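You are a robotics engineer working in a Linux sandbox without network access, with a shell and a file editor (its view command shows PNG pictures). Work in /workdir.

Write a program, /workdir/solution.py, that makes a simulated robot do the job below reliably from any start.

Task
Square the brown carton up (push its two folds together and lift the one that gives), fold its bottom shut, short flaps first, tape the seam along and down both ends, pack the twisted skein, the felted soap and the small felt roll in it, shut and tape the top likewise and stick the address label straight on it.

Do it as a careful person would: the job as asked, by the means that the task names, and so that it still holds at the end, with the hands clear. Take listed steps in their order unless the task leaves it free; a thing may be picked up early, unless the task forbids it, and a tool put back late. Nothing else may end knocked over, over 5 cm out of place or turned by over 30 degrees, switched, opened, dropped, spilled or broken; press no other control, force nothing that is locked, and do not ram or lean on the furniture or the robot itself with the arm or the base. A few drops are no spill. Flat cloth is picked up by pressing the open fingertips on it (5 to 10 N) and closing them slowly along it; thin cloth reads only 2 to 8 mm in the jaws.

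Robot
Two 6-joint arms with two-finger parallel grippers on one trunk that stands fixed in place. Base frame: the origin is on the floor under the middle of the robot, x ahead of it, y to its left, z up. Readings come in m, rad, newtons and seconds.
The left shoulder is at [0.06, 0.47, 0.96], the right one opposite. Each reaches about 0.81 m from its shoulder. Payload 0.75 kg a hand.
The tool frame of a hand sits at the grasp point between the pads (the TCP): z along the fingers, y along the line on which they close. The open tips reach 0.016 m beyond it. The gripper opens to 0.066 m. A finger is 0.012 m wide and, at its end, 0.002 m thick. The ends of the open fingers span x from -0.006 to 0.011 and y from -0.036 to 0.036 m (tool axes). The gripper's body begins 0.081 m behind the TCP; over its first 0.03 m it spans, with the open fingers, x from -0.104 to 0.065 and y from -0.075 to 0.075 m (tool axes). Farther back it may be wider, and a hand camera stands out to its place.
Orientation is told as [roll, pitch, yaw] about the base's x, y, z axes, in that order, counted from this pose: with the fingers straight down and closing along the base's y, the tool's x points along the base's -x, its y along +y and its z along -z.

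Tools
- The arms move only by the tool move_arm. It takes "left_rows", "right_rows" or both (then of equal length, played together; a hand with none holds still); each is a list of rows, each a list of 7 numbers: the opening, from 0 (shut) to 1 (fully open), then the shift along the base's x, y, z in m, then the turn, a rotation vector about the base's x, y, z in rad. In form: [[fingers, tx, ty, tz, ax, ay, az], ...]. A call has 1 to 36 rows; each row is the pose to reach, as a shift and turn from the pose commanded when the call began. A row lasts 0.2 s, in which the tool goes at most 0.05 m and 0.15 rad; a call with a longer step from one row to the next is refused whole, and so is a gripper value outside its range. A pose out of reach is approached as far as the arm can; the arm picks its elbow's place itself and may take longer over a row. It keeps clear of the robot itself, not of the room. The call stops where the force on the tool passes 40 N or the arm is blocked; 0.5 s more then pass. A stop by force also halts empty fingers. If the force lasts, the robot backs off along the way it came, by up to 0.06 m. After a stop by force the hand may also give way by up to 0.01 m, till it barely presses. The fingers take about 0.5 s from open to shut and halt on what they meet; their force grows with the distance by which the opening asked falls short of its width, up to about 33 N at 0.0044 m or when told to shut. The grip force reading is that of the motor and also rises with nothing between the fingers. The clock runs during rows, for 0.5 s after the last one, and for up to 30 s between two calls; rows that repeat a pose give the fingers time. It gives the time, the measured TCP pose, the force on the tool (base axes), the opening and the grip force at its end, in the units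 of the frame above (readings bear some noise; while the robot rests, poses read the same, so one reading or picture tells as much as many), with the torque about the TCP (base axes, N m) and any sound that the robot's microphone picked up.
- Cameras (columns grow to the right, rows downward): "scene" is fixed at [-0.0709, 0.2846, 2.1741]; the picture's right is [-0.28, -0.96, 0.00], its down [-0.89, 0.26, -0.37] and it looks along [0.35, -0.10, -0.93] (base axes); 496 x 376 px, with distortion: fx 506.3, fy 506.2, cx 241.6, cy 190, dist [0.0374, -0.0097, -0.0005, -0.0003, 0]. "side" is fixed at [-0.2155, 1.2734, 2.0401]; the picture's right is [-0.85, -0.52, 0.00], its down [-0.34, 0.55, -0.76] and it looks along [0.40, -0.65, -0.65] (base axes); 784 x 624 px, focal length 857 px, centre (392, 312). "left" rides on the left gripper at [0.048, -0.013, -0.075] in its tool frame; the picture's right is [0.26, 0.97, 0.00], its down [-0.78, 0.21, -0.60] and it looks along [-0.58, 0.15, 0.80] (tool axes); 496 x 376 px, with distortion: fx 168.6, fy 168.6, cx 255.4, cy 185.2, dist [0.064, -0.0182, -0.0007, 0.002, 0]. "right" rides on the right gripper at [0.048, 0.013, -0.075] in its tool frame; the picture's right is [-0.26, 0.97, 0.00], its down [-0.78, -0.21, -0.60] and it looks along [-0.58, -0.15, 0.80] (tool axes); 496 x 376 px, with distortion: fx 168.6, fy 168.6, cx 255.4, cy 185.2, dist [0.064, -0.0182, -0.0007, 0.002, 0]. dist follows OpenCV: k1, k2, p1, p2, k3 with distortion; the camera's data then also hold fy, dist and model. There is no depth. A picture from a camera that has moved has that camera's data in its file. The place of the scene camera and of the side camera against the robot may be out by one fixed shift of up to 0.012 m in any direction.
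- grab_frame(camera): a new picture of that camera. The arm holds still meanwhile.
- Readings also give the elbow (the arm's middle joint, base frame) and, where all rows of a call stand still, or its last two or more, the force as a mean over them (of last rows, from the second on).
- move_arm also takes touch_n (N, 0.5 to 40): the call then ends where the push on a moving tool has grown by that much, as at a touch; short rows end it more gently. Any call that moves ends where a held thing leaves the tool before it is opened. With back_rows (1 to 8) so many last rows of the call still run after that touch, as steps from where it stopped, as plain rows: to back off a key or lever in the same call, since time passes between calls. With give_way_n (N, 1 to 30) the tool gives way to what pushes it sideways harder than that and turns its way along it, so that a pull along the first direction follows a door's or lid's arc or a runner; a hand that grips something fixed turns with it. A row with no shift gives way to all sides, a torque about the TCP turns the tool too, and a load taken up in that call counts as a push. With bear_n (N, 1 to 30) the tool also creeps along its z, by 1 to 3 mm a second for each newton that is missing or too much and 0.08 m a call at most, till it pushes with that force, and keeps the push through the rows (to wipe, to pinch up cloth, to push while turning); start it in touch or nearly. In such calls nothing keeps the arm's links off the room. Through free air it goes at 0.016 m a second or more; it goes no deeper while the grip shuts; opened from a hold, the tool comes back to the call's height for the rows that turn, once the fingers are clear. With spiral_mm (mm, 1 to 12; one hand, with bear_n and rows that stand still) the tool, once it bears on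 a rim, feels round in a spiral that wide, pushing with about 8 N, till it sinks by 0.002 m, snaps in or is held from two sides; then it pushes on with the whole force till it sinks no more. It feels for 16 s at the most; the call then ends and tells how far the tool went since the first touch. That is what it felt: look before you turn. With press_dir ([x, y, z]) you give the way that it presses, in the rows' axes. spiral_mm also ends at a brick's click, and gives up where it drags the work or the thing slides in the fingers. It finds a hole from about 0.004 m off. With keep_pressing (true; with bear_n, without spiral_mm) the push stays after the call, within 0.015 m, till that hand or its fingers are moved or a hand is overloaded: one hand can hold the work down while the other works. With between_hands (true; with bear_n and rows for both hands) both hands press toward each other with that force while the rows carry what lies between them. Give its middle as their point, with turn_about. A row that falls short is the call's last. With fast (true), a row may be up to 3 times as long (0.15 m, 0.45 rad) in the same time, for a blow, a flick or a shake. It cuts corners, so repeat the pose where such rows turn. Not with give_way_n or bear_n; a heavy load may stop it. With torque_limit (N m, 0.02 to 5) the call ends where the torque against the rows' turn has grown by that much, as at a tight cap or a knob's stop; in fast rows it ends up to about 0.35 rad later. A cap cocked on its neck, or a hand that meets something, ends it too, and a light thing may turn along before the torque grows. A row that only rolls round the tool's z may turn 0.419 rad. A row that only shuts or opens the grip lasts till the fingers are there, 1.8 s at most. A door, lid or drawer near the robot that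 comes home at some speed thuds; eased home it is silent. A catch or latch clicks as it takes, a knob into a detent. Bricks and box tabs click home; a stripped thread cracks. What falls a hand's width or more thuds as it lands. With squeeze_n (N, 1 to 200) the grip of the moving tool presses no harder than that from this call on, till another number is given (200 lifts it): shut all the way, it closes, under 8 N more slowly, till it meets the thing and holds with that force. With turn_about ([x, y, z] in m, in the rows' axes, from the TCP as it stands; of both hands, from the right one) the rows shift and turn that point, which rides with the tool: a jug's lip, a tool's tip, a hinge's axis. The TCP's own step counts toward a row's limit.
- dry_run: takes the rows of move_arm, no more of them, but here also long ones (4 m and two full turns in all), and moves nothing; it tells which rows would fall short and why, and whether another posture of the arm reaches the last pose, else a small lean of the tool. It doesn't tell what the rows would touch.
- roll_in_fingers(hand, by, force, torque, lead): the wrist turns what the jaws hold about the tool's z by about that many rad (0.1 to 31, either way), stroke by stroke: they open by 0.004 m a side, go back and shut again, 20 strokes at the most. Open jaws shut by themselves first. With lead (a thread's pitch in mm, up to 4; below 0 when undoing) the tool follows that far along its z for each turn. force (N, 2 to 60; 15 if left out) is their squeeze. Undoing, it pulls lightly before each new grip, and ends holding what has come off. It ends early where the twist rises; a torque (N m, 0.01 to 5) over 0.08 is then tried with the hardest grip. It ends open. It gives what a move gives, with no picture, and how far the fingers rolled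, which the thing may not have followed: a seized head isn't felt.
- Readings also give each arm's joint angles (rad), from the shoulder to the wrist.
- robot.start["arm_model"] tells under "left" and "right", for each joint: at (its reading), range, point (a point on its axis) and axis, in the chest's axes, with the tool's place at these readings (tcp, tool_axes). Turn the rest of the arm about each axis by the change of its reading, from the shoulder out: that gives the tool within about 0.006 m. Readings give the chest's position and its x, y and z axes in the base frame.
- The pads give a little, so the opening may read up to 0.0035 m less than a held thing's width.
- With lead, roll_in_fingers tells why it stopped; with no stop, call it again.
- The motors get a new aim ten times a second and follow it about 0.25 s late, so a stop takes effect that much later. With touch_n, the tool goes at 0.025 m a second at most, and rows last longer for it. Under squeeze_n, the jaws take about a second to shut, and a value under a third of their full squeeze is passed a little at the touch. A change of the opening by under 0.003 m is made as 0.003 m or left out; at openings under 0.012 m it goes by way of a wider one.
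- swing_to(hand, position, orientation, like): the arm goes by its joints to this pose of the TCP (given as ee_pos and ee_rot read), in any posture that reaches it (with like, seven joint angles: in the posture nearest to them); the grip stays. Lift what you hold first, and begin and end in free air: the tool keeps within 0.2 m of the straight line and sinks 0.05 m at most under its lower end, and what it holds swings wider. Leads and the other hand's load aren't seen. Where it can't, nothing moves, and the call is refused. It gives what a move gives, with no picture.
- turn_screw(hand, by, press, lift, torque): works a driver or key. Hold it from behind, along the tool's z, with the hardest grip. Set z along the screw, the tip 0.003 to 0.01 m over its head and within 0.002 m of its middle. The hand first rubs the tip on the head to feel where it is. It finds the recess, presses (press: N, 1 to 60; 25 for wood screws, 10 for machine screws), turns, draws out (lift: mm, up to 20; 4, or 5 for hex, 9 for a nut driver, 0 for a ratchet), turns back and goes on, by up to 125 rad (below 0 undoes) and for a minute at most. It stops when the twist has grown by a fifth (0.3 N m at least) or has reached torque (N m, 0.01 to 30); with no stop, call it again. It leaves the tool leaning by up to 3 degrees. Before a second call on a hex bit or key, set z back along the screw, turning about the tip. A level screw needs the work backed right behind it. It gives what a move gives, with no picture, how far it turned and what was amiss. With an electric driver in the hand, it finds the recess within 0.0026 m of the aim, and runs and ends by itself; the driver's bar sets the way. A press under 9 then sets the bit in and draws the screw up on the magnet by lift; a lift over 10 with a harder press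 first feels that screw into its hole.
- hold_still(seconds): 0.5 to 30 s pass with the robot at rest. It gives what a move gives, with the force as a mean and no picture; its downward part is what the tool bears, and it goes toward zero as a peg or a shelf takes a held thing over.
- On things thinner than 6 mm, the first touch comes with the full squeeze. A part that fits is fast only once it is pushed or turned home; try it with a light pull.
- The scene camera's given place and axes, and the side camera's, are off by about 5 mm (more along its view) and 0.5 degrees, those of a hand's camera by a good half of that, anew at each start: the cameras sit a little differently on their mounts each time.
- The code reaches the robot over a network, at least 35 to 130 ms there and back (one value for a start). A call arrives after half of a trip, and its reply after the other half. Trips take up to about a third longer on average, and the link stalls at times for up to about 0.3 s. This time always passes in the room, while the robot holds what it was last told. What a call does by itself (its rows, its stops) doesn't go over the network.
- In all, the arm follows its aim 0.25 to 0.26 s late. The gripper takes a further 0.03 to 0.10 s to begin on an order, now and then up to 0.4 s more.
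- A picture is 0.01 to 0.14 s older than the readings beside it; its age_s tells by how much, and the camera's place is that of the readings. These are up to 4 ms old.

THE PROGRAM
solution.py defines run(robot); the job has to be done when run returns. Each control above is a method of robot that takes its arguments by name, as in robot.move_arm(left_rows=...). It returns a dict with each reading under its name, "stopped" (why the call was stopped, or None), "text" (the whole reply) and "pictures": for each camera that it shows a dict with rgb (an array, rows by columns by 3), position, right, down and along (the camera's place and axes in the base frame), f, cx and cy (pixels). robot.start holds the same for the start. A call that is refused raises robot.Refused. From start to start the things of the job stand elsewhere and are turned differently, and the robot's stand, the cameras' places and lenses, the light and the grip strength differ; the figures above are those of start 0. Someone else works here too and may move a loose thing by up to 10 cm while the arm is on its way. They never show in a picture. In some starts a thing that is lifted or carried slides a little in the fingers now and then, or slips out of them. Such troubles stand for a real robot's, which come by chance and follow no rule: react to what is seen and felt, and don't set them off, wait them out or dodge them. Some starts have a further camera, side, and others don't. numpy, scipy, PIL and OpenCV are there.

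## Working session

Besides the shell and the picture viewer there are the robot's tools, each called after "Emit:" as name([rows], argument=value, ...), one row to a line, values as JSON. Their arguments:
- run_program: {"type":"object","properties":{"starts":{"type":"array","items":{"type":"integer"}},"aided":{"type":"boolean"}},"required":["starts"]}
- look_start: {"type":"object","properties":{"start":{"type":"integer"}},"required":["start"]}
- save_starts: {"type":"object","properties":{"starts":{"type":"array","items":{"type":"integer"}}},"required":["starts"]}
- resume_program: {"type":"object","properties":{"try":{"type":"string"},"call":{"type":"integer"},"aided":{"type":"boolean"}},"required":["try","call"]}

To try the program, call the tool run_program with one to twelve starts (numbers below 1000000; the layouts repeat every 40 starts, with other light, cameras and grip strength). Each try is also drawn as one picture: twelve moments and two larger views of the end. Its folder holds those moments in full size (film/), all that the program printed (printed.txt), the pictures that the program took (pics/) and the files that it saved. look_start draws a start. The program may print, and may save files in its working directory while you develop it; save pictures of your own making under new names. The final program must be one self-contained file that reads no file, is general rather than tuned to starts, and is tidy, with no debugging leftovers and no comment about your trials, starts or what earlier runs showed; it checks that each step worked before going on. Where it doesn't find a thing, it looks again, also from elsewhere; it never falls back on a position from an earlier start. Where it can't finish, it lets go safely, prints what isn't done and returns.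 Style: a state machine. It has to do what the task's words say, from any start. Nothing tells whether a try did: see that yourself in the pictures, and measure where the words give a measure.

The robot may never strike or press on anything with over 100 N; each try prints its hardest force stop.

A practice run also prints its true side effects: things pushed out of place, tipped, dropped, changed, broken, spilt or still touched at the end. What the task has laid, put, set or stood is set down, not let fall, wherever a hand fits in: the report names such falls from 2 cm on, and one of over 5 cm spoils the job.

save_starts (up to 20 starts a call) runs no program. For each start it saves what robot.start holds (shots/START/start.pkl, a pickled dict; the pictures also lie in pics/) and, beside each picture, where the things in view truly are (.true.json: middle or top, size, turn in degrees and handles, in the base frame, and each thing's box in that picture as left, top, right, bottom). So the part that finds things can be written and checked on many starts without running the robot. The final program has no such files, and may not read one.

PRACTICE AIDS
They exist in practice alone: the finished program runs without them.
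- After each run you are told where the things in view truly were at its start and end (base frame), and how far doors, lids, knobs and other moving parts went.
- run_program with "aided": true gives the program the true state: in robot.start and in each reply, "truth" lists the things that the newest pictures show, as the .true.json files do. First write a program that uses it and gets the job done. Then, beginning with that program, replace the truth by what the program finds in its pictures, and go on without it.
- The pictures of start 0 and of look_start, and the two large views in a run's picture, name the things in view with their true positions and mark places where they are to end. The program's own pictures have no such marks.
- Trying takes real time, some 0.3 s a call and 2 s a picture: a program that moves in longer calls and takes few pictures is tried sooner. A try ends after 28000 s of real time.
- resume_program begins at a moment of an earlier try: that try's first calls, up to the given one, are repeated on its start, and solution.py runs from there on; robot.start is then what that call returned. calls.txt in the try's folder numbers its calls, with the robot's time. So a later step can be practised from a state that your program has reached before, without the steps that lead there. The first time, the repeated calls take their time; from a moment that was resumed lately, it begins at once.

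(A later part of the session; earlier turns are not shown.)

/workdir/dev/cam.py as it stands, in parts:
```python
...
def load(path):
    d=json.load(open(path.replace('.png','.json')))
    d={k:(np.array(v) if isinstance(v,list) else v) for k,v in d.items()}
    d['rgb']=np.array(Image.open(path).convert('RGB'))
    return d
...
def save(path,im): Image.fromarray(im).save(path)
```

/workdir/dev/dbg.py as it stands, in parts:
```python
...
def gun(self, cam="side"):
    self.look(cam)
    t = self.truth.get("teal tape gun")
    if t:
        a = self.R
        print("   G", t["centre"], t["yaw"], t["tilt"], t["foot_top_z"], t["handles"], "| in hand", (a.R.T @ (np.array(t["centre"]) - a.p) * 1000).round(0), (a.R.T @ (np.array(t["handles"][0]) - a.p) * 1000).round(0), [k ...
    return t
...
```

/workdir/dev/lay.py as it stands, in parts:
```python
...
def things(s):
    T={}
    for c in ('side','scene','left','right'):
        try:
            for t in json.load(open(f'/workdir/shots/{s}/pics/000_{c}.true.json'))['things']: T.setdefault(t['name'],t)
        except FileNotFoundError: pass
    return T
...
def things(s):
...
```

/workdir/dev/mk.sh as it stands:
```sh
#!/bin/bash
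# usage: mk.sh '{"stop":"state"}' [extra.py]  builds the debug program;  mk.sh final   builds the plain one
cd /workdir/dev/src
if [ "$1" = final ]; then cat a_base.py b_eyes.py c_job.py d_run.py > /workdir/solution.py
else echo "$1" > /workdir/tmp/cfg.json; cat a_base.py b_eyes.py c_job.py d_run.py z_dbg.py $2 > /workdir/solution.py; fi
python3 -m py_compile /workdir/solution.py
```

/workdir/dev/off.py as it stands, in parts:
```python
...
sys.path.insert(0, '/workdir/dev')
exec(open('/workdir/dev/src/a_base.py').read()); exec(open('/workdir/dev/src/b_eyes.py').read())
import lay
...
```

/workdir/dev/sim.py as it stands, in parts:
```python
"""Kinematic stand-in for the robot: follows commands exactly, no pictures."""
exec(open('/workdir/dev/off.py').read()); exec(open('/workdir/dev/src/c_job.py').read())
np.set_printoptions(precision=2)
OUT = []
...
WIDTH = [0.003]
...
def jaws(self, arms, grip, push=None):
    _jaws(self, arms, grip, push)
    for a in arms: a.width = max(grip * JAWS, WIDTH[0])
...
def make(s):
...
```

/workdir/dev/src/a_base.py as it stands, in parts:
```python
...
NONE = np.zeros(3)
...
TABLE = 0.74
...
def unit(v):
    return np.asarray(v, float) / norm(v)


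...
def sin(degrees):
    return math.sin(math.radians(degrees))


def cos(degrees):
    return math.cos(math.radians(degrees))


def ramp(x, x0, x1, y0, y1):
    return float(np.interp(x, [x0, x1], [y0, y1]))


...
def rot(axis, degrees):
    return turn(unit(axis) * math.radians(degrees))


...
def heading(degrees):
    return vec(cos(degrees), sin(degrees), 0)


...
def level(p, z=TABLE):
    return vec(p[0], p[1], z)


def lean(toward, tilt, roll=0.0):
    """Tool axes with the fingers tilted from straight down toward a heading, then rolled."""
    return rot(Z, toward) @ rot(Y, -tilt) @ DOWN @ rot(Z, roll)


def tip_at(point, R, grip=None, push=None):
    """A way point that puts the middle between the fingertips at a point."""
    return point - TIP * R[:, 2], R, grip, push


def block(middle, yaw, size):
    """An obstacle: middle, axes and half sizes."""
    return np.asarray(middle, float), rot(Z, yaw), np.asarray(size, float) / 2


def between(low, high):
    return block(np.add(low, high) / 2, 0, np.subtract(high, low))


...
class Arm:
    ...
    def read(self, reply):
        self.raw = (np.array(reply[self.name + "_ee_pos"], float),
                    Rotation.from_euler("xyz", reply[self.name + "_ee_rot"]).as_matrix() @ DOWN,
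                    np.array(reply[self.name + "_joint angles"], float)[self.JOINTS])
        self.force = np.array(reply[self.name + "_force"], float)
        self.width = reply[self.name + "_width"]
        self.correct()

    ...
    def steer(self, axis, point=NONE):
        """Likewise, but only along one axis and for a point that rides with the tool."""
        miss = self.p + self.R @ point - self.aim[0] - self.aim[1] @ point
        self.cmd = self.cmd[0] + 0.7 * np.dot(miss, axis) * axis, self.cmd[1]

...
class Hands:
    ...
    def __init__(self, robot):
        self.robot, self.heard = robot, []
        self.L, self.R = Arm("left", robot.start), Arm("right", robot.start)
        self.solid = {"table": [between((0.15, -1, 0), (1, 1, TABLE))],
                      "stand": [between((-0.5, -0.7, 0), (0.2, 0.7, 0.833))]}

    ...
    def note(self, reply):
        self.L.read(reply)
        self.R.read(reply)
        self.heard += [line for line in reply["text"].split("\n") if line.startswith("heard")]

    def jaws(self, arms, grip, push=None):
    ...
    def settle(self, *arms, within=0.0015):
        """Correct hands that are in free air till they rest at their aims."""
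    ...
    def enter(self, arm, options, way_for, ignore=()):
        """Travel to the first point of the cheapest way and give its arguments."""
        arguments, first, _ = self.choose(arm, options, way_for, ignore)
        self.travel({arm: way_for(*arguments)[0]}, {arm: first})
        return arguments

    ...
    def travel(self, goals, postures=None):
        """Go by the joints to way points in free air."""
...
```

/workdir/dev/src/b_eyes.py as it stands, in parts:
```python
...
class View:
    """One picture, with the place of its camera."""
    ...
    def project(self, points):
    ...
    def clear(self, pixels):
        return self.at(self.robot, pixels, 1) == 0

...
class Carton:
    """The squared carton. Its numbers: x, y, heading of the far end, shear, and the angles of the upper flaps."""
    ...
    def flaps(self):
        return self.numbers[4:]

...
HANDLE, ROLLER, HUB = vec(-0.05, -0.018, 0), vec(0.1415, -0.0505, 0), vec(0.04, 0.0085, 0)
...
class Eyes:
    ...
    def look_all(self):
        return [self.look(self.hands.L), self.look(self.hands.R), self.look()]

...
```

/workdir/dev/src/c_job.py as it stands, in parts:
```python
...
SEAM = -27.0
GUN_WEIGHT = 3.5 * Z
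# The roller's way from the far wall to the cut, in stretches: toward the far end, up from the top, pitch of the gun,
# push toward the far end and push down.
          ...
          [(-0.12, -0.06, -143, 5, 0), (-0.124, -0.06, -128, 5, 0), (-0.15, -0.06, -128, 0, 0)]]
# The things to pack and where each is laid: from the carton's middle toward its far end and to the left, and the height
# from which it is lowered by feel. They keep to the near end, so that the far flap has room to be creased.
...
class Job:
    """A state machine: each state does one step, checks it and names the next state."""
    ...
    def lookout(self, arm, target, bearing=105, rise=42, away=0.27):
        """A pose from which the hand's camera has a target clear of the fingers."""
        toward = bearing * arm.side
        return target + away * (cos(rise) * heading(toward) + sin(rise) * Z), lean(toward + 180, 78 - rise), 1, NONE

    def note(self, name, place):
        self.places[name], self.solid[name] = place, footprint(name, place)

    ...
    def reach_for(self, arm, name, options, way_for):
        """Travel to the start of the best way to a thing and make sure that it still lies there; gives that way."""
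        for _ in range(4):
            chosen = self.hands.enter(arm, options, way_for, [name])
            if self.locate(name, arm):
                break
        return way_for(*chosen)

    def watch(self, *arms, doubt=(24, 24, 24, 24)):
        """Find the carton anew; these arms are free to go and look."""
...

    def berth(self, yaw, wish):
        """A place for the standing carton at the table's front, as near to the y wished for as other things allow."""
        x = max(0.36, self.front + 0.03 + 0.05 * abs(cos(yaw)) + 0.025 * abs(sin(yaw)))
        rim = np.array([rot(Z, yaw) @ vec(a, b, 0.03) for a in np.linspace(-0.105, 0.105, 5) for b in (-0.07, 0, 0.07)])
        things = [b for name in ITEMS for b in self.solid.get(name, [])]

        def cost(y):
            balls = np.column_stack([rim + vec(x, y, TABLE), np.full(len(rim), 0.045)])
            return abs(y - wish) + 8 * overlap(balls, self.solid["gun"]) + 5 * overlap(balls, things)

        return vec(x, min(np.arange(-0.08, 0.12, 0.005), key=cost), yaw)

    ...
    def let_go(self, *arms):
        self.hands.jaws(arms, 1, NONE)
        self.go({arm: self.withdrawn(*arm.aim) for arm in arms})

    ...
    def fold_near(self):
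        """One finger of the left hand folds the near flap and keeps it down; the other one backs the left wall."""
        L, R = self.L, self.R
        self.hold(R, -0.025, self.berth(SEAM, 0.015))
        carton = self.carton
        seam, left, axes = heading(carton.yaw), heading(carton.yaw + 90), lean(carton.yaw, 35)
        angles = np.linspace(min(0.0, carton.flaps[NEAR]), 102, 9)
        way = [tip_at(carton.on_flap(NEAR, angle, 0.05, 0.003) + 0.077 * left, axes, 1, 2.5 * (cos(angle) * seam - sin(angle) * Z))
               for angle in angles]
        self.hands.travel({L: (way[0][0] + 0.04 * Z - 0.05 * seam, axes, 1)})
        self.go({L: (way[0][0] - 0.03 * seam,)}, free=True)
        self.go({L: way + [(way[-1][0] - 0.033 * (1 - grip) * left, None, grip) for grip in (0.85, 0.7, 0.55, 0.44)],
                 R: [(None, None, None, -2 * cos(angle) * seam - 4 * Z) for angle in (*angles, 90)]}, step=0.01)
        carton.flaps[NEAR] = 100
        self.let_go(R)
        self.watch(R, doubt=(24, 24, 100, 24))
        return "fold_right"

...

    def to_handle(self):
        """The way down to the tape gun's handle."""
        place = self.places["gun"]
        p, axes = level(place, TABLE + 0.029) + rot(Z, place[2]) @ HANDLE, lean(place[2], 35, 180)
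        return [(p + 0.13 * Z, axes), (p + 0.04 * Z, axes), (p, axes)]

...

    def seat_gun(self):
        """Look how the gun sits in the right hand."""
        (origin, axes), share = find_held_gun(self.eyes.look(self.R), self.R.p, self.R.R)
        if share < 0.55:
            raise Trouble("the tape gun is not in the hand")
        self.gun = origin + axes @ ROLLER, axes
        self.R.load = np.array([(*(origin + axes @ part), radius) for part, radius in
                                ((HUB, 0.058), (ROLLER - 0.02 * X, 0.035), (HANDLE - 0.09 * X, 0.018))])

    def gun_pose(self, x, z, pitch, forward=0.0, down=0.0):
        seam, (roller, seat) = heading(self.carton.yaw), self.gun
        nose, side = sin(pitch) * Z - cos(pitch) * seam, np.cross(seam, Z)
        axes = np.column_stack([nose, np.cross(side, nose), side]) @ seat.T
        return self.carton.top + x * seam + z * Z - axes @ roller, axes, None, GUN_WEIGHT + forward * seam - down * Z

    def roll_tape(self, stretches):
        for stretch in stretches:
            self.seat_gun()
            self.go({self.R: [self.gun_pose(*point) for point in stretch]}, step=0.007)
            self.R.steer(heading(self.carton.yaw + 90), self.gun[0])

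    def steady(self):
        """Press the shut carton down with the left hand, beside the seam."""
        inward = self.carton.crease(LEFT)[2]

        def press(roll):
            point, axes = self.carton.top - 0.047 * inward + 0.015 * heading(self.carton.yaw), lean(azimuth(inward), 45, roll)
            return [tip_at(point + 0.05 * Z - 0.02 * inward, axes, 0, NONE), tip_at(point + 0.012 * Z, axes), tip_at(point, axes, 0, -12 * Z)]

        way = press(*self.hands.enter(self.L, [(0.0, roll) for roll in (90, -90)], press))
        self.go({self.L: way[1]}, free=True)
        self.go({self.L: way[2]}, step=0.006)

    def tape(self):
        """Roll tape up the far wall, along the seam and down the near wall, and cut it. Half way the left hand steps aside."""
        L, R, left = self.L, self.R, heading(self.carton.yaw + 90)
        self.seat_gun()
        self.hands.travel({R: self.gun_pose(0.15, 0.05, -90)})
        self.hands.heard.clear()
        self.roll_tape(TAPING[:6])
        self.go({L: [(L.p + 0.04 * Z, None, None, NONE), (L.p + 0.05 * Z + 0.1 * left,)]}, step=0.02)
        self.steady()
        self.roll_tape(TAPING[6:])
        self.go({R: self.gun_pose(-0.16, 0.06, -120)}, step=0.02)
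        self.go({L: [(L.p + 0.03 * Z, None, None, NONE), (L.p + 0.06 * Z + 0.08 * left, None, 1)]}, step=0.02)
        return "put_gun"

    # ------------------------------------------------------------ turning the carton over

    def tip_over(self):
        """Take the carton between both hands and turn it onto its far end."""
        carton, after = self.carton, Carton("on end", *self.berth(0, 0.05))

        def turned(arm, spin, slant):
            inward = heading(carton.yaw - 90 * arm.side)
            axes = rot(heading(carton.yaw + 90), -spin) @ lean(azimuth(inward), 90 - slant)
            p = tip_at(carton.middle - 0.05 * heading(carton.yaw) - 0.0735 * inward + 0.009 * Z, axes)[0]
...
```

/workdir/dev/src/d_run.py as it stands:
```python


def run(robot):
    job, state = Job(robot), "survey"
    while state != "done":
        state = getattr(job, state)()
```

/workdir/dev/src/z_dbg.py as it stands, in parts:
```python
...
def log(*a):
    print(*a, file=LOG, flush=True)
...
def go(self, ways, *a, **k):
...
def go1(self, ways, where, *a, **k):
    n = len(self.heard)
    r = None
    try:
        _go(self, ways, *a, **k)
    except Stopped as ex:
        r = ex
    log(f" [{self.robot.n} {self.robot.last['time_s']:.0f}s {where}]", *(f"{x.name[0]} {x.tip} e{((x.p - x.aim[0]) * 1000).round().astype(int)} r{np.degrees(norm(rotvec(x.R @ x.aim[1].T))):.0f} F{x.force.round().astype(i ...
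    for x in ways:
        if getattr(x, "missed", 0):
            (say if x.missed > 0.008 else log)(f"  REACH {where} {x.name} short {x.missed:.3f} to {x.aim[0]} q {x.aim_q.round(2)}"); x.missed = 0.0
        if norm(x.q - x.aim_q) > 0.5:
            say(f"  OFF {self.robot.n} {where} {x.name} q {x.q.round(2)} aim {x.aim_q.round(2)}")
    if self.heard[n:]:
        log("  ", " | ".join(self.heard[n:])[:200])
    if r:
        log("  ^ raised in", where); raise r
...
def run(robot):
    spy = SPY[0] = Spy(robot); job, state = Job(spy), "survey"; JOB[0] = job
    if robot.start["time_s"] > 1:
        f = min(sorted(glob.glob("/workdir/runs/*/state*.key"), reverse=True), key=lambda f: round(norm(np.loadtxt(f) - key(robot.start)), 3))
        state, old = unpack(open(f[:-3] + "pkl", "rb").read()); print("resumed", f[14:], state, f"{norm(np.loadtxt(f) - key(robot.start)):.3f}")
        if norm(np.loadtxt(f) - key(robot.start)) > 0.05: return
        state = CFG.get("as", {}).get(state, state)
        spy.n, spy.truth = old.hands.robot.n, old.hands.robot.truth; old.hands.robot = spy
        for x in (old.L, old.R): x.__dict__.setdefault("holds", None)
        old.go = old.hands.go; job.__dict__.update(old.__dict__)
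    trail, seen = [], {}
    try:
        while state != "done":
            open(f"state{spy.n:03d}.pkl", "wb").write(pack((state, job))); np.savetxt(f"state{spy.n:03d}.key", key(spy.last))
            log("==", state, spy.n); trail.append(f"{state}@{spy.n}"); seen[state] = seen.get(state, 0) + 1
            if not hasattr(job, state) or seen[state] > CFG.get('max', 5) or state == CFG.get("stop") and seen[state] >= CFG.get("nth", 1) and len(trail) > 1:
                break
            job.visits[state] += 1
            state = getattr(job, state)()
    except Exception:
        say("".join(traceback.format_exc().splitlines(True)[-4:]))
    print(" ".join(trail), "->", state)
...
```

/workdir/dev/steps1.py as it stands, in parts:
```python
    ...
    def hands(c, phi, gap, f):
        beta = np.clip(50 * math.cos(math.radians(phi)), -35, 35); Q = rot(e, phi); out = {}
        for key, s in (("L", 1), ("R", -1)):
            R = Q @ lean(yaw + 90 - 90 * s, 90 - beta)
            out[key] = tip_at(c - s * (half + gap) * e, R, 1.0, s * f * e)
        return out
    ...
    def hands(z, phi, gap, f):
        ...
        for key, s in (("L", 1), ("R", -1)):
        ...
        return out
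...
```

```bash
cd /workdir; cat dev/e36.py | cut -c1-230 | tail -n +5; sed 's/r \[[^]]*\] F/F/; s/foot_top_z/z/' runs/059_start2/printed.txt | cut -c1-130 | head -32; echo; sed 's/r \[[^]]*\] F/F/; s/foot_top_z/z/' runs/058_start2/printed.txt | cut -c1-130 | head -14
```

```text
def run(robot):
    b = Hands(robot); b.L.grip = 1; b.R.grip = 0
    c, ya, yb = frame(b); u = heading(ya + 180); top = c + 0.1745 * Z
    t = lab(b)
    inhand = b.R.R.T @ (np.array(t["centre"]) - b.R.tip); print(inhand, c, ya)
    dyaw = wrap(ya + 180 - (t["yaw"] + 90))
    R = rot(Z, dyaw) @ b.R.R
    far = top + 0.057 * u
    off = R @ inhand; d = unit(off); L = norm(off) + 0.057
    p = far - L * d
    b.travel(R=tip_at(p + 0.05 * Z, R, 0)); b.settle("R"); b.joints(); t = lab(b)
    off = np.array(t["centre"]) - b.R.tip; d = unit(off); L = norm(off) + 0.057; p = far - L * d; print(off, L)
    b.go(R=tip_at(p + 0.01 * Z, R), step=0.01, free="R"); lab(b)
    for a in (45, 38, 30, 20, 10, 4):
        t = math.radians(a)
        b.go(R=tip_at(far - (L - 0.003) * math.cos(t) * u + (L * math.sin(t) - 0.002) * Z, R), step=0.006); b.show(a, "R"); lab(b)
    b.look("right")
    b.go(R=[(None, None, 0.15)] * 3); b.show("open", "R"); lab(b)
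    for k in (0.01, 0.03):
        b.go(R=tip_at(far - (L + k) * u + 0.006 * Z, R), step=0.004); b.show(k, "R"); lab(b)
    b.look("right")
    b.go(R=tip_at(far - (L + 0.05) * u + 0.06 * Z, R)); lab(b)
    b.look("right")
    b.dump()
   LAB {'centre': [0.378, 0.0, 0.924], 'yaw': -116.0, 'tilt': 1, 'z': [0.913, 0.935]} [0.411, 0.077, 0.861]
   q [0.92 0.88 0.49 0.13 2.   0.53] [ 1.34  1.05  0.58 -0.95  1.74  0.19]
  REACH left short by 0.056 going to [0.367 0.033 0.93 ] q [0.91 0.98 0.43 0.13 1.95 0.53]
  REACH left short by 0.052 going to [0.369 0.03  0.917] q [0.91 1.01 0.43 0.13 1.93 0.53]
[327s] press l: tip [0.369 0.031 0.913] e [ 3. -1. 12.] F [ 6. -7. 20.] w 0.046 r: tip [0.35  0.023 0.919] e [-0.  0. -1.] r [-0. 
   LAB {'centre': [0.379, 0.0, 0.924], 'yaw': -116.0, 'tilt': 0, 'z': [0.913, 0.934]} [0.411, 0.078, 0.861]
[328s] open r: tip [0.35  0.023 0.917] e [-1.  1. -2.] F [ -3. -15.  -0.] w 0.0103
   LAB {'centre': [0.377, 0.001, 0.921], 'yaw': -116.0, 'tilt': 0, 'z': [0.913, 0.928]} [0.411, 0.078, 0.861]
[329s] 0.005 r: tip [0.347 0.024 0.911] e [ 2. -1. -7.] F [ -4. -14.   1.] w 0.0101
   LAB {'centre': [0.376, 0.001, 0.918], 'yaw': -116.0, 'tilt': 0, 'z': [0.913, 0.922]} [0.411, 0.078, 0.861]
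[330s] 0.01 r: tip [0.342 0.026 0.911] e [ 1. -1. -8.] F [ -2. -15.   1.] w 0.0101
   LAB {'centre': [0.376, 0.001, 0.916], 'yaw': -116.0, 'tilt': 0, 'z': [0.913, 0.919]} [0.411, 0.078, 0.861]
[331s] 0.02 r: tip [0.331 0.031 0.912] e [-1. -0. -7.] F [ -2. -15.   0.] w 0.0102
   LAB {'centre': [0.376, 0.002, 0.914], 'yaw': -116.0, 'tilt': 0, 'z': [0.913, 0.914]} [0.411, 0.078, 0.861]
[333s] 0.04 r: tip [0.314 0.039 0.911] e [ 1. -1. -8.] F [ -0. -11.   2.] w 0.0101
   LAB {'centre': [0.376, 0.002, 0.914], 'yaw': -116.0, 'tilt': 0, 'z': [0.913, 0.914]} [0.411, 0.078, 0.861]
   LAB {'centre': [0.376, 0.001, 0.914], 'yaw': -116.0, 'tilt': 0, 'z': [0.913, 0.914]} [0.411, 0.077, 0.861]
  REACH left short by 0.057 going to [0.366 0.034 0.934] q [0.91 0.98 0.43 0.13 1.96 0.53]
   LAB {'centre': [0.374, 0.005, 0.914], 'yaw': -115.0, 'tilt': 0, 'z': [0.913, 0.914]} [0.409, 0.081, 0.861]
  REACH left short by 0.032 going to [0.354 0.027 0.941] q [0.94 0.96 0.43 0.14 1.97 0.56]
  REACH left short by 0.027 going to [0.357 0.023 0.923] q [0.94 1.   0.43 0.14 1.94 0.55]
[342s] press l: tip [0.353 0.025 0.912] e [-1.  0.  4.] F [-7.  9.  8.] w 0.0461
   LAB {'centre': [0.374, 0.004, 0.914], 'yaw': -115.0, 'tilt': 0, 'z': [0.913, 0.914]} [0.409, 0.08, 0.861]
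  REACH left short by 0.032 going to [0.354 0.027 0.941] q [0.94 0.96 0.43 0.14 1.97 0.56]
   LAB {'centre': [0.374, 0.005, 0.914], 'yaw': -115.0, 'tilt': 0, 'z': [0.913, 0.914]} [0.409, 0.081, 0.861]
  REACH left short by 0.003 going to [0.339 0.019 0.949] q [0.97 0.95 0.43 0.15 1.98 0.59]
[346s] press l: tip [0.336 0.02  0.912] e [-1.  2. -3.] F [ 6. -9. 14.] w 0.0458
   LAB {'centre': [0.373, 0.004, 0.914], 'yaw': -115.0, 'tilt': 0, 'z': [0.913, 0.914]} [0.408, 0.08, 0.861]
  REACH left short by 0.003 going to [0.339 0.019 0.949] q [0.97 0.95 0.43 0.15 1.98 0.59]
   LAB {'centre': [0.373, 0.004, 0.914], 'yaw': -115.0, 'tilt': 0, 'z': [0.913, 0.914]} [0.408, 0.08, 0.861]
  REACH left short by 0.095 going to [0.371 0.048 0.96 ] q [0.89 0.93 0.43 0.13 2.01 0.51]
   LAB {'centre': [0.373, 0.004, 0.914], 'yaw': -115.0, 'tilt': 0, 'z': [0.913, 0.914]} [0.408, 0.08, 0.861]

   LAB {'centre': [0.449, -0.194, 0.975], 'yaw': -69.0, 'tilt': 46, 'z': [0.934, 1.016]} [0.411, 0.077, 0.861]
[0.0029 0.004  0.0391] [0.3787 0.0126 0.74  ] 156.0
   q [ 0.61 -0.22  1.83  0.    1.54  0.08] [ 1.31  0.96  0.43 -1.    1.86 -0.03]
   LAB {'centre': [0.379, -0.018, 0.994], 'yaw': -117.0, 'tilt': 45, 'z': [0.955, 1.033]} [0.411, 0.077, 0.861]
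[ 0.0159 -0.0214 -0.0223] 0.09178381330369448
  REACH right short by 0.035 going to [0.368 0.019 0.985] q [ 1.29  1.03  0.43 -0.97  1.79  0.01]
   LAB {'centre': [0.395, -0.008, 0.956], 'yaw': -116.0, 'tilt': 45, 'z': [0.918, 0.995]} [0.411, 0.077, 0.861]
[309s] 45 r: tip [0.373 0.012 0.984] e [-0. -3.  6.] F [ -3. -13.  -2.] w 0.0002
   LAB {'centre': [0.39, -0.008, 0.961], 'yaw': -117.0, 'tilt': 45, 'z': [0.922, 1.0]} [0.411, 0.077, 0.861]
[310s] 38 r: tip [0.367 0.015 0.972] e [-0. -2.  2.] F [0. 1. 3.] w 0.0002
   LAB {'centre': [0.384, -0.005, 0.951], 'yaw': -116.0, 'tilt': 43, 'z': [0.913, 0.988]} [0.411, 0.077, 0.861]
[311s] 30 r: tip [0.361 0.019 0.955] e [ 1. -1. -4.] F [-2. -8.  0.] w 0.0002
   LAB {'centre': [0.385, -0.004, 0.943], 'yaw': -116.0, 'tilt': 31, 'z': [0.913, 0.972]} [0.411, 0.077, 0.861]
[313s] 20 r: tip [0.355 0.022 0.944] e [ 0. -2. -0.] F [0. 3. 3.] w 0.0002
```

```bash
cd /workdir; python3 - <<'E'
p='dev/src/c_job.py'; s=open(p).read()
a=s.index("# The roller's way"); b=s.index("# The things to pack")
s=s[:a]+'''# The way of the gun's roller, in stretches of points: toward the far end, up from the top, pitch of the gun, push
# toward the far end and push down.
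UP_THE_WALL = [[(0.15, 0.05, -90), (0.15, -0.055, -92)],
               [(0.125, -0.06, -93), (0.119, -0.06, -93, -7)],
               [(0.119, -0.03, -95, -7), (0.119, -0.01, -100, -7)]]
ONTO_THE_TOP = [[(0.119, 0.004, -108, -7), (0.115, 0.016, -114, -4), (0.095, 0.014, -116, 0, 2.5)],
                [(0.067, 0.012, -116, 0, 7.5)],
                [(0.03, 0.012, -110, 0, 7.5)]]
ALONG_THE_TOP = [[(0.0, 0.012, -110, 0, 7.5), (-0.03, 0.012, -115, 0, 7.5)],
                 [(-0.06, 0.012, -125, 0, 7.5), (-0.08, 0.012, -135, 0, 7.5)],
                 [(-0.105, 0.012, -146, 0, 7.5), (-0.134, 0.006, -148, 0, 2.5), (-0.132, -0.006, -148)]]
DOWN_THE_WALL = [[(-0.122, -0.006, -148), (-0.119, -0.002, -148, 6), (-0.119, -0.025, -148, 6)],
                 [(-0.119, -0.06, -148, 6)]]
'''+s[b:]
a=s.index("    def to_handle(self):"); b=s.index("    def seat_gun")
s=s[:a]+'''    def to_handle(self, tilt):
        """The way down to the tape gun's handle."""
        place = self.places["gun"]
        p, axes = level(place, TABLE + 0.029) + rot(Z, place[2]) @ HANDLE, lean(place[2], tilt, 180)
        return [(p + 0.13 * Z, axes), (p + 0.04 * Z, axes), (p, axes)]

    def take_gun(self):
        """Take the tape gun by its handle. It may sag in the fingers till the handle rests on the hand."""
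        R = self.R
        way = self.reach_for(R, "gun", [(0.04 * abs(tilt - 35), tilt) for tilt in (25, 30, 35)], self.to_handle)
        self.go({R: (*way[1], 1)}, free=True)
        self.go({R: way[2]}, step=0.012)
        self.hands.jaws([R], 0)
        if not 0.018 < R.width < 0.026:
            self.let_go(R)
            return "take_gun"
        R.holds, self.solid["gun"], self.way_back = "gun", [], way
        self.go({R: (*way[0], None, GUN_WEIGHT)}, step=0.015)
        return "tape"

    def put_gun(self):
        R, way = self.R, self.way_back
        self.hands.enter(R, [(0.0,)], lambda: way)
        self.go({R: [way[1], (way[2][0] + 0.003 * Z, None, None, 0.3 * GUN_WEIGHT)]}, step=0.009)
        self.hands.jaws([R], 1, NONE)
        self.go({R: way[0]})
        self.note("gun", self.places["gun"])
        self.watch(self.L, R, doubt=(0, 24, 0, 24))
        return "tip_over" if self.carton.pose == "bottom up" else "take_label"

'''+s[b:]
a=s.index("    def roll_tape"); b=s.index("    def steady")
s=s[:a]+'''    def roll_tape(self, stretches):
        """Gives the number of rips heard: the tape rips every few centimetres while it unrolls."""
        self.hands.heard = ""
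        for stretch in stretches:
            self.seat_gun()
            self.go({self.R: [self.gun_pose(*point) for point in stretch]}, step=0.007)
            self.R.steer(heading(self.carton.yaw + 90), self.gun[0])
        return self.hands.heard.count("rip")

'''+s[b:]
a=s.index("    def tape(self)"); b=s.index("    # ------------------------------------------------------------ turning the carton over")
s=s[:a]+'''    def tape(self):
        """Roll tape up the far wall, along the seam and down the near wall, and tear it off over the blade.

        The left hand holds the flaps down till the tape does, and then steps aside.
        """
        L, R, left = self.L, self.R, heading(self.carton.yaw + 90)
        self.seat_gun()
        whole = [self.gun_pose(*point) for point in sum(UP_THE_WALL + ONTO_THE_TOP + ALONG_THE_TOP + DOWN_THE_WALL, [])]
        self.hands.enter(R, [(0.0,)], lambda: whole, ["carton", "hand"])
        laid = self.roll_tape(UP_THE_WALL) >= 1 and self.roll_tape(ONTO_THE_TOP) >= 2
        if laid and L.grip:
            self.go({L: [(L.p + 0.04 * Z, None, None, NONE), (L.p + 0.05 * Z + 0.1 * left,)]}, step=0.02)
            self.steady()
        laid = laid and self.roll_tape(ALONG_THE_TOP) >= 4 and self.roll_tape(DOWN_THE_WALL) >= 1
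        x, _, z = (R.p + R.R @ self.gun[0] - self.carton.top) @ rot(Z, self.carton.yaw)
        pitch = ramp(x, -0.12, 0.12, -130, -95)
        self.go({R: [self.gun_pose(1.3 * x, z + 0.015, pitch), self.gun_pose(1.3 * x, z + 0.15, pitch)]}, step=0.02)
        if not laid or "snap" not in self.hands.heard:
            return "tape"
        self.go({L: [(L.p + 0.03 * Z, None, None, NONE), (L.p + 0.06 * Z + 0.08 * left, None, 1)]}, step=0.02)
        return "put_gun"

'''+s[b:]
s=s.replace('''    def berth(self, yaw, wish):''','''    def berth(self, yaw, wish, nearest=0.36):''').replace("x = max(0.36, self.front + 0.03","x = max(nearest, self.front + 0.03")
s=s.replace("self.berth(SEAM, 0.015))",'self.berth(SEAM, 0.015, 0.385 if self.carton.pose == "upright" else 0.36))')
s+='''
    # ------------------------------------------------------------ labelling

    def take_label(self):
        """Pinch the label's free edge and peel it off the dispenser."""
        R, carton = self.R, self.carton

        def peel(skew, roll):
            place = self.places["label"]
            ahead, axes = heading(place[2]), lean(place[2], 55, roll) @ rot(Y, skew)
            edge = level(place, TABLE + 0.081) - 0.044 * ahead
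            way = [tip_at(edge - back * ahead + up * Z, axes) for back, up in ((0.06, 0.05), (0.03, 0), (0, 0), (0.024, 0.08))]
            return way + self.laying(rot(Z, carton.yaw - place[2]) @ axes)

        options = [(0.02 * abs(skew), skew, roll) for skew in (-40, -30, -15, 0, 15, 30, 40) for roll in (90, -90)]
        way = self.reach_for(R, "label", options, peel)
        self.go({R: (*way[1][:2], 0.7)}, free=True)
        self.hands.settle(R)
        self.go({R: way[2]}, step=0.008)
        self.hands.settle(R, within=0.002)
        self.hands.jaws([R], 0)
        R.holds, R.load = "label", np.array([(0, 0, 0.075, 0.05)])
        self.go({R: way[3]}, step=0.008)
        self.hands.travel({R: way[4]})
        return "stick_label"

    def laying(self, axes):
        """The way that sets the hanging end of the label on the carton and lowers the rest after it."""
        seam = heading(self.carton.yaw)
        end = self.carton.top + 0.052 * seam - 0.012 * heading(self.carton.yaw + 90)
        return [tip_at(end - 0.092 * cos(angle) * seam + (0.095 * sin(angle) + up) * Z, axes)
                for angle, up in ((45, 0.035), (45, 0), (30, 0), (15, 0), (4, 0))]

    def stick_label(self):
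        """Lay the label along the seam, hold it down while the right fingers slide off it, and press it on."""
        L, R, carton = self.L, self.R, self.carton
        seam, left = heading(carton.yaw), heading(carton.yaw + 90)
        self.hands.settle(R)
        self.eyes.look_all()
        self.go({R: self.laying(R.aim[1])}, step=0.006)

        def dab(along, across, tilt):
            point, axes = carton.top + along * seam + (across - 0.012) * left, lean(carton.yaw - 90, tilt)
            return [tip_at(point + z * Z, axes, 0.6, push * Z) for z, push in ((0.025, 0), (0, -6), (0.025, 0))]

        tilt, = self.hands.enter(L, [(0.02 * tilt, tilt) for tilt in (15, 25, 35, 45)], lambda tilt: dab(0.022, 0.01, tilt))
        self.go({L: dab(0.022, 0.01, tilt)[1]}, step=0.005)
        self.hands.jaws([R], 0.15)
        self.go({R: (R.aim[0] - 0.04 * seam,)}, step=0.004)
        self.go({R: (R.aim[0] - 0.02 * seam - 0.08 * left + 0.05 * Z,), L: dab(0.022, 0.01, tilt)[2]})
        self.go({L: [pose for corner in ((-0.025, 0.02), (-0.025, -0.02), (0.025, -0.02), (0.025, 0.02)) for pose in dab(*corner, tilt)]}, step=0.008)
        self.watch(L, R, doubt=(0, 24, 0, 24))
        return "done"
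'''
open(p,'w').write(s)
p='dev/src/a_base.py'; s=open(p).read()
s=s.replace("self.robot, self.heard = robot, []",'self.robot, self.heard = robot, ""')
s=s.replace('''self.heard += [line for line in reply["text"].split("\\n") if line.startswith("heard")]''','''self.heard += "".join(re.findall(r"heard:(.*)", reply["text"]))''')
open(p,'w').write(s)
p='dev/src/z_dbg.py'; s=open(p).read()
s=s.replace('''log("  ", " | ".join(self.heard[n:])[:200])''','''log("   heard", self.heard[n:][:200])''')
s=s.replace("old.go = old.hands.go;","old.go = old.hands.go; old.hands.heard = '';")
s+='''_roll_tape = Job.roll_tape
def roll_tape(self, st):
    n = _roll_tape(self, st); print(f" rips{n}", end=""); return n
Job.roll_tape = roll_tape
'''
open(p,'w').write(s)
E
cat >> dev/sim.py <<'E'
_rt = Job.roll_tape
def rt(self, st):
    _rt(self, st); self.hands.heard = "snap"; return 9
Job.roll_tape = rt
E
cat > tmp/q.py <<'E'
exec(open('/workdir/dev/sim.py').read())
for s, front in ((3, 0.18), (15, 0.22), (22, 0.25), (0, 0.33), (21, 0.38), (11, 0.36), (9, 0.28), (23, 0.38)):
  for pose in ("upright",):
    job = make(s); job.front = front
    job.solid["back"] = [between((job.front + 0.35, -0.02, 0), (1, 0.7, 1.04)), between((job.front + 0.49, -1, 0), (1, 1, 1.1))]
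    job.carton = Carton(pose, *job.berth(-80, 0.03)); job.watch(job.L, job.R); WIDTH[0] = 0.003
    for st in ("fold_near", "fold_right", "fold_left", "take_gun", "tape", "put_gun", "take_label", "stick_label"):
        if st == "take_gun": WIDTH[0] = 0.022; OUT.clear()
        OUT.append(st[5:7].upper() or "T"); getattr(job, st)()
    print(s, pose[0], job.carton.numbers[:2], *OUT)
E
python3 tmp/q.py
```

```text
3 u [0.39 0.02] GU r[35]1.1 !take_gun r sing 0.10 !take_gun r sing 0.14 !take_gun r sing 0.10 T r[]0.3 l[90]0.9 UN r[]1.1 !put_gun r sing 0.10 !put_gun r sing 0.10 LA r[0,-90]2.0 !take_label room 0.017 !take_label room 0.017 !jaws room 0.017 !take_label room 0.010 _L l[15]0.4
15 u [ 0.39 -0.03] GU r[35]0.2 T r[]0.4 l[90]0.3 flipl UN r[]0.2 LA r[15,-90]1.2 _L l[35]0.9
22 u [0.39 0.08] GU r[35]0.1 T r[]0.9 l[-90]0.1 !tape r short 0.010 UN r[]0.1 LA r[-30,-90]1.1 flipr _L l[15]0.3
0 u [0.42 0.02] GU r[35]0.1 T r[]0.5 l[-90]0.1 UN r[]0.1 LA r[-15,-90]0.9 flipr _L l[25]0.7
21 u [0.47 0.02] GU r[35]0.9 !take_gun r sing 0.12 !jaws r sing 0.12 T r[]3.2 !roll_tape r short 0.019 l[-90]0.4 UN r[]0.9 !put_gun r sing 0.13 !jaws r sing 0.13 LA r[15,90]1.1 flipr _L l[45]1.7
11 u [0.45 0.04] GU r[30]0.3 T r[]2.6 !roll_tape r short 0.014 l[-90]0.1 UN r[]0.1 LA r[-30,-90]1.3 flipr _L l[25]0.8
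9 u [0.39 0.02] GU r[35]0.1 T r[]0.3 l[-90]0.1 UN r[]0.2 LA r[-15,-90]1.1 flipr _L l[15]0.4
23 u [0.47 0.02] GU r[25]0.5 T r[]3.2 !roll_tape r short 0.018 l[-90]0.4 UN r[]0.1 LA r[-15,-90]1.3 flipr _L l[45]1.7
```

```bash
cd /workdir; cat > tmp/q2.py <<'E'
exec(open('/workdir/dev/off.py').read())
print(sorted((T['address label']['centre'][0], T['address label']['centre'][1], int(T['address label']['yaw'] + 90), s) for s in range(40) for T in [lay.things(s)] if 'address label' in T)[:10], [s for s in range(40) if 'address label' not in lay.things(s)])
st = pickle.load(open('/workdir/shots/3/start.pkl','rb')); ims = []
for cam in st['pictures']:
    if cam in ('left', 'right'): continue
    v = View(st['pictures'][cam], cam); k = 3 if cam == 'scene' else 2; im = cv2.resize(v.rgb, None, fx=k, fy=k, interpolation=cv2.INTER_CUBIC)
    for x, col in ((0.2, (255,0,0)), (0.15, (0,255,0))):
        for p in v.project(np.array([(x, y, 0.833) for y in np.arange(-0.7, 0.71, 0.05)])): cv2.circle(im, tuple((p * k + k / 2).astype(int)), 2, col, -1)
    c = (v.project(np.array([[0.25, -0.35, 0.8]]))[0] * k).astype(int); ims.append(cv2.getRectSubPix(im, (520, 440), tuple(map(float, c))))
Image.fromarray(np.hstack(ims)).save('/workdir/tmp/a.png')
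E
python3 tmp/q2.py
```

```text
[(0.299, -0.443, -25, 3), (0.359, -0.468, 13, 39), (0.371, -0.537, 34, 33), (0.374, -0.399, -10, 24), (0.38, -0.538, -30, 15), (0.406, -0.417, -19, 20), (0.445, -0.51, 0, 16), (0.445, -0.36, 0, 29), (0.445, -0.36, 0, 35), (0.445, -0.31, 0, 4)] []
```

View /workdir/tmp/a.png

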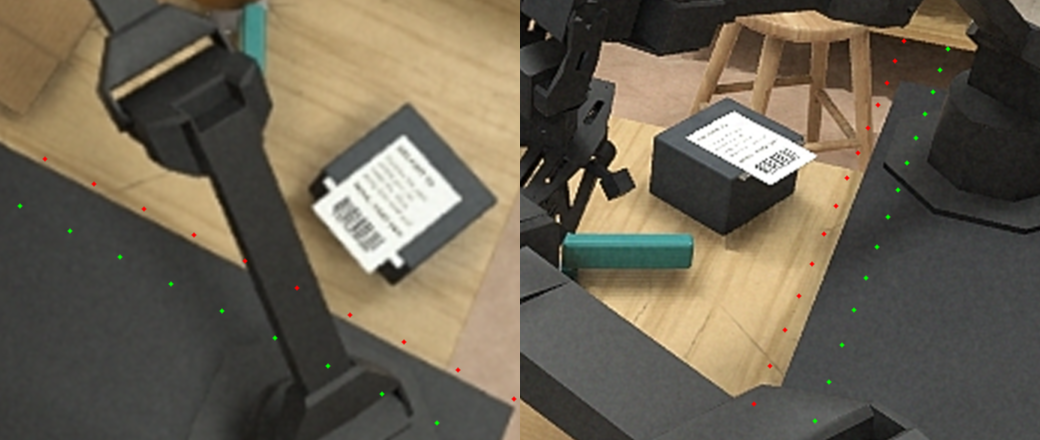

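```bash
cd /workdir; python3 - <<'E'
p='dev/src/a_base.py'; s=open(p).read()
s=s.replace('''"stand": [between((-0.5, -0.7, 0), (0.2, 0.7, 0.833))]}''','''"stand": [between((-0.5, -0.7, 0), (0.195, 0.7, 0.833))],
                      "shoulders": [block(arm.shoulder - 0.04 * Z, 0, (0.16, 0.16, 0.2)) for arm in (self.L, self.R)]}''')
open(p,'w').write(s)
p='dev/src/c_job.py'; s=open(p).read()
a=s.index("    def take_label")
s=s[:a]+'''    def laying(self, toward, axes):
        """The way that sets the hanging end of the label on the carton and lowers the rest after it."""
        end = self.carton.top + 0.052 * heading(toward) - 0.012 * heading(self.carton.yaw + 90)
        return [tip_at(end - 0.092 * cos(angle) * heading(toward) + (0.095 * sin(angle) + up) * Z, rot(Z, toward) @ axes)
                for angle, up in ((45, 0.035), (45, 0), (30, 0), (15, 0), (4, 0))]

    def take_label(self):
        """Pinch the label's free edge and peel it off the dispenser."""
        R = self.R

        def peel(skew, roll, turned):
            place, axes = self.places["label"], lean(0, 55, roll) @ rot(Y, skew)
            edge, back = level(place, TABLE + 0.081) - 0.044 * heading(place[2]), -rot(Z, place[2]) @ unit(level(axes[:, 2], 0) + 0.3 * X)
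            way = [tip_at(edge + far * back + up * Z, rot(Z, place[2]) @ axes) for far, up in ((0.06, 0.05), (0.04, 0), (0, 0), (0.01, 0.09))]
            return way + self.laying(self.carton.yaw + turned, axes)

        options = [(0.0003 * skew ** 2, skew, roll, turned) for skew in range(-60, 61, 15) for roll in (90, -90) for turned in (0, 180)]
        way = self.reach_for(R, "label", options, peel)
        self.go({R: (*way[1][:2], 0.7)}, free=True)
        self.hands.settle(R)
        self.go({R: way[2]}, step=0.008)
        self.hands.settle(R, within=0.002)
        self.hands.jaws([R], 0)
        R.holds, R.load, self.label_grip = "label", np.array([(0, 0, 0.075, 0.05)]), rot(Z, -self.places["label"][2]) @ R.R
        self.go({R: way[3]}, step=0.008)
        self.hands.enter(R, [(0.0,)], lambda: way[4:])
        return "stick_label"

    def stick_label(self):
        """Lay the label along the seam, hold it down while the right fingers slide off it, and press it on."""
        L, R, carton = self.L, self.R, self.carton
        toward = carton.yaw + 180 * ((R.R @ self.label_grip.T @ X) @ heading(carton.yaw) < 0)
        ahead, left, way = heading(toward), heading(carton.yaw + 90), self.laying(toward, self.label_grip)
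        self.go({R: way[0]})
        self.hands.settle(R)
        self.eyes.look_all()
        self.go({R: way[1:]}, step=0.006)

        def dab(along, across, tilt, roll):
            point, axes = carton.top + along * ahead + (across - 0.012) * left, lean(carton.yaw - 90, tilt, roll)
            return [tip_at(point + z * Z, axes, 0.6, push * Z) for z, push in ((0.025, 0), (0, -6), (0.025, 0))]

        options = [(0.02 * tilt, tilt, roll) for tilt in (15, 25, 35, 45) for roll in (0, 180)]
        chosen = self.hands.enter(L, options, lambda *pose: dab(0.022, 0.01, *pose))
        self.go({L: dab(0.022, 0.01, *chosen)[1]}, step=0.005)
        self.hands.jaws([R], 0.15)
        self.go({R: (R.aim[0] - 0.04 * ahead,)}, step=0.004)
        self.go({R: (R.aim[0] - 0.02 * ahead - 0.08 * left + 0.05 * Z,), L: dab(0.022, 0.01, *chosen)[2]})
        self.hands.travel({R: self.lookout(R, carton.middle, away=0.33)})
        for corner in ((-0.025, 0.02), (-0.025, -0.02), (0.025, -0.02), (0.025, 0.02)):
            self.go({L: dab(*corner, *chosen)}, step=0.008)
        self.watch(L, R, doubt=(0, 24, 0, 24))
        return "done"
'''
open(p,'w').write(s)
E
cat > tmp/q.py <<'E'
exec(open('/workdir/dev/sim.py').read())
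for s in (3, 39, 33, 24, 15, 20, 22, 0, 21, 11, 9, 23, 17):
    job = make(s)
    job.carton = Carton("upright", *job.berth(SEAM, 0.015, 0.385)); job.carton.flaps[:] = 90; job.watch(job.L, job.R); WIDTH[0] = 0.0
    for st in ("take_label", "stick_label"):
        getattr(job, st)()
    print(s, job.carton.numbers[:2], *OUT)
E
python3 tmp/q.py
```

```text
3 [0.39 0.02] r[-60,90,180]2.1 flipr !take_label room 0.000 r[]0.1 l[15,0]0.3
39 [0.39 0.02] r[-60,-90,0]1.8 flipr r[]0.1 l[15,0]0.4 !stick_label room 0.019 !stick_label room 0.006
33 [ 0.39 -0.02] r[-30,-90,0]1.0 flipr r[]0.2 l[35,0]0.8
24 [0.39 0.04] r[45,-90,180]1.3 flipr r[]0.1 l[15,0]0.3
15 [ 0.39 -0.03] r[15,-90,0]0.9 r[]0.7 l[35,0]0.9
20 [0.39 0.02] r[30,-90,180]1.0 flipr r[]0.1 l[15,0]0.3
22 [0.39 0.08] r[-30,-90,0]0.9 flipr r[]0.1 l[15,0]0.3
0 [0.41 0.02] r[-15,-90,0]0.7 flipr r[]0.1 l[25,0]0.6
21 [0.43 0.02] r[30,-90,180]0.9 flipr r[]0.1 l[15,0]0.3 !stick_label l short 0.014
11 [0.43 0.03] r[30,-90,180]1.0 flipr r[]0.2 l[15,0]0.3
9 [0.39 0.02] r[-15,90,180]0.6 r[]0.4 l[15,0]0.3 !stick_label r short 0.006
23 [0.43 0.02] r[30,-90,180]0.9 flipr r[]0.1 l[15,0]0.3 !stick_label l short 0.014
17 [0.39 0.02] r[-15,-90,0]0.7 flipr r[]0.1 l[15,0]0.4
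```

```bash
cd /workdir; dev/mk.sh '{"fits":1,"max":4}'
```

```text
(no output)
```

Emit:
resume_program(try="089_start0", call=212, aided=true)

```text
start 0: the program ran to its end; ended at 533 s after 80 calls; force stops 1, the hardest at 42 N; side effects: order front top is still touched; order left top is still touched; picture: runs/091_start0/film.png
truly, at the start (base frame, m): brown carton middle [0.495, 0.122, 0.742], turned -85.0 degrees; twisted skein middle [0.518, 0.536, 0.758], turned 175.0 degrees; brown carton inside top [0.451, 0.119, 0.813], turned -85.0 degrees; felted soap middle [0.387, 0.399, 0.756], turned 102.0 degrees; small felt roll middle [0.474, 0.335, 0.759], turned -74.0 degrees; address label middle [0.499, -0.385, 0.815], turned -81.0 degrees; leaflet middle [0.709, 0.42, 0.887], turned -88.0 degrees; brown carton left bottom flap middle [0.41, 0.15, 0.748], turned to 0.0 degrees (shut 90.0, open 0.0); brown carton left wall middle [0.492, 0.157, 0.748], turned to 2.0 degrees (shut 90.0, open 0.0); brown carton back bottom flap middle [0.421, -0.024, 0.751], turned to 0.0 degrees (shut 90.0, open 0.0); brown carton left top flap middle [0.574, 0.164, 0.748], turned to 0.0 degrees (shut 90.0, open 0.0); brown carton front bottom flap middle [0.409, 0.115, 0.742], turned to 0.0 degrees (shut 90.0, open 0.0); brown carton front top flap middle [0.581, 0.13, 0.742], turned to 0.0 degrees (shut 90.0, open 0.0); brown carton back wall middle [0.507, -0.017, 0.751], turned to 178.0 degrees (shut 90.0, open 0.0); teal tape gun middle [0.531, -0.195, 0.769], turned -3.0 degrees; brown carton back top flap middle [0.593, -0.01, 0.751], turned to 0.0 degrees (shut 90.0, open 0.0)
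truly, at the end (base frame, m): brown carton middle [0.335, 0.018, 0.792], turned 106.0 degrees; twisted skein middle [0.354, 0.052, 0.766], turned 111.0 degrees; brown carton inside top [0.404, 0.038, 0.748], turned 106.0 degrees; felted soap middle [0.426, 0.068, 0.762], turned 107.0 degrees; small felt roll middle [0.386, 0.068, 0.79], turned -69.0 degrees; address label middle [0.499, -0.385, 0.815], turned -81.0 degrees; brown carton front top flap middle [0.336, 0.018, 0.879], turned to 0.9 degrees (shut 90.0, open 0.0); brown carton left top flap middle [0.432, -0.06, 0.875], turned to 2.7 degrees (shut 90.0, open 0.0); brown carton right top flap middle [0.373, 0.143, 0.875], turned to 0.1 degrees (shut 90.0, open 0.0); brown carton left wall middle [0.433, -0.062, 0.792], turned to 87.3 degrees (shut 90.0, open 0.0); brown carton right wall middle [0.374, 0.143, 0.792], turned to 87.3 degrees (shut 90.0, open 0.0); brown carton back top flap middle [0.468, 0.063, 0.879], turned to 4.7 degrees (shut 90.0, open 0.0); brown carton front bottom flap middle [0.369, 0.028, 0.742], turned to 90.2 degrees (shut 90.0, open 0.0); brown carton right bottom flap middle [0.385, 0.11, 0.746], turned to 89.8 degrees (shut 90.0, open 0.0); brown carton left bottom flap middle [0.421, -0.028, 0.746], turned to 89.8 degrees (shut 90.0, open 0.0); brown carton back wall middle [0.471, 0.064, 0.792], turned to 92.7 degrees (shut 90.0, open 0.0)
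truly, parts that move: brown carton left bottom flap turns from 90 (shut) to 0 (open) degrees: 0 at the start, 0 to 89.9 on the way, 89.8 at the end; brown carton left wall turns from 90 (shut) to 0 (open) degrees: 2 at the start, 2 to 87.3 on the way, 87.3 at the end; brown carton back bottom flap turns from 90 (shut) to 0 (open) degrees: 0 at the start, 0 to 90.3 on the way, 90.2 at the end; brown carton left top flap turns from 90 (shut) to 0 (open) degrees: 0 at the start, 0 to 2.7 on the way, 2.7 at the end; brown carton front bottom flap turns from 90 (shut) to 0 (open) degrees: 0 at the start, 0 to 90.2 on the way, 90.2 at the end; brown carton front top flap turns from 90 (shut) to 0 (open) degrees: 0 at the start, -37.8 to 2.7 on the way, 0.9 at the end; brown carton back wall turns from 90 (shut) to 0 (open) degrees: 178 at the start, 92.7 to 178 on the way, 92.7 at the end; brown carton back top flap turns from 90 (shut) to 0 (open) degrees: 0 at the start, -37.2 to 4.8 on the way, 4.7 at the end
resumed 090_start0/state212.key pack 0.000
  fit 278 upright 0.402 0.065 8 sh3 q0.88 -5,1,-0@2/0 -6,2,-0@3/5 -5,2,-0@-0/0 -5,2,-0@2/2 1s
  fit 289 upright 0.383 0.022 -81 sh3 q0.84 -7,1,-0@1/0 -6,1,-0@8/5 -5,2,-0@1/0 -6,2,-0@-0/-0 1s
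  STOP 292 in row 14 (right hand): the force on the tool passed its limit at 42 N (the readin
    ~~~^^^^^^^^^^^^^^^^^^^^^
  File "solution.py", line 362, in go
    raise Stopped(why)
<run_path>.Stopped: stopped in row 14 (right hand): the force on the tool passed its limit at 42 N (the readings are from after the stop); the commanded pose is now the measured one

pack@212 pack@231 pack@250 pack@267 gather@269 fold_far@278 -> fold_far
```

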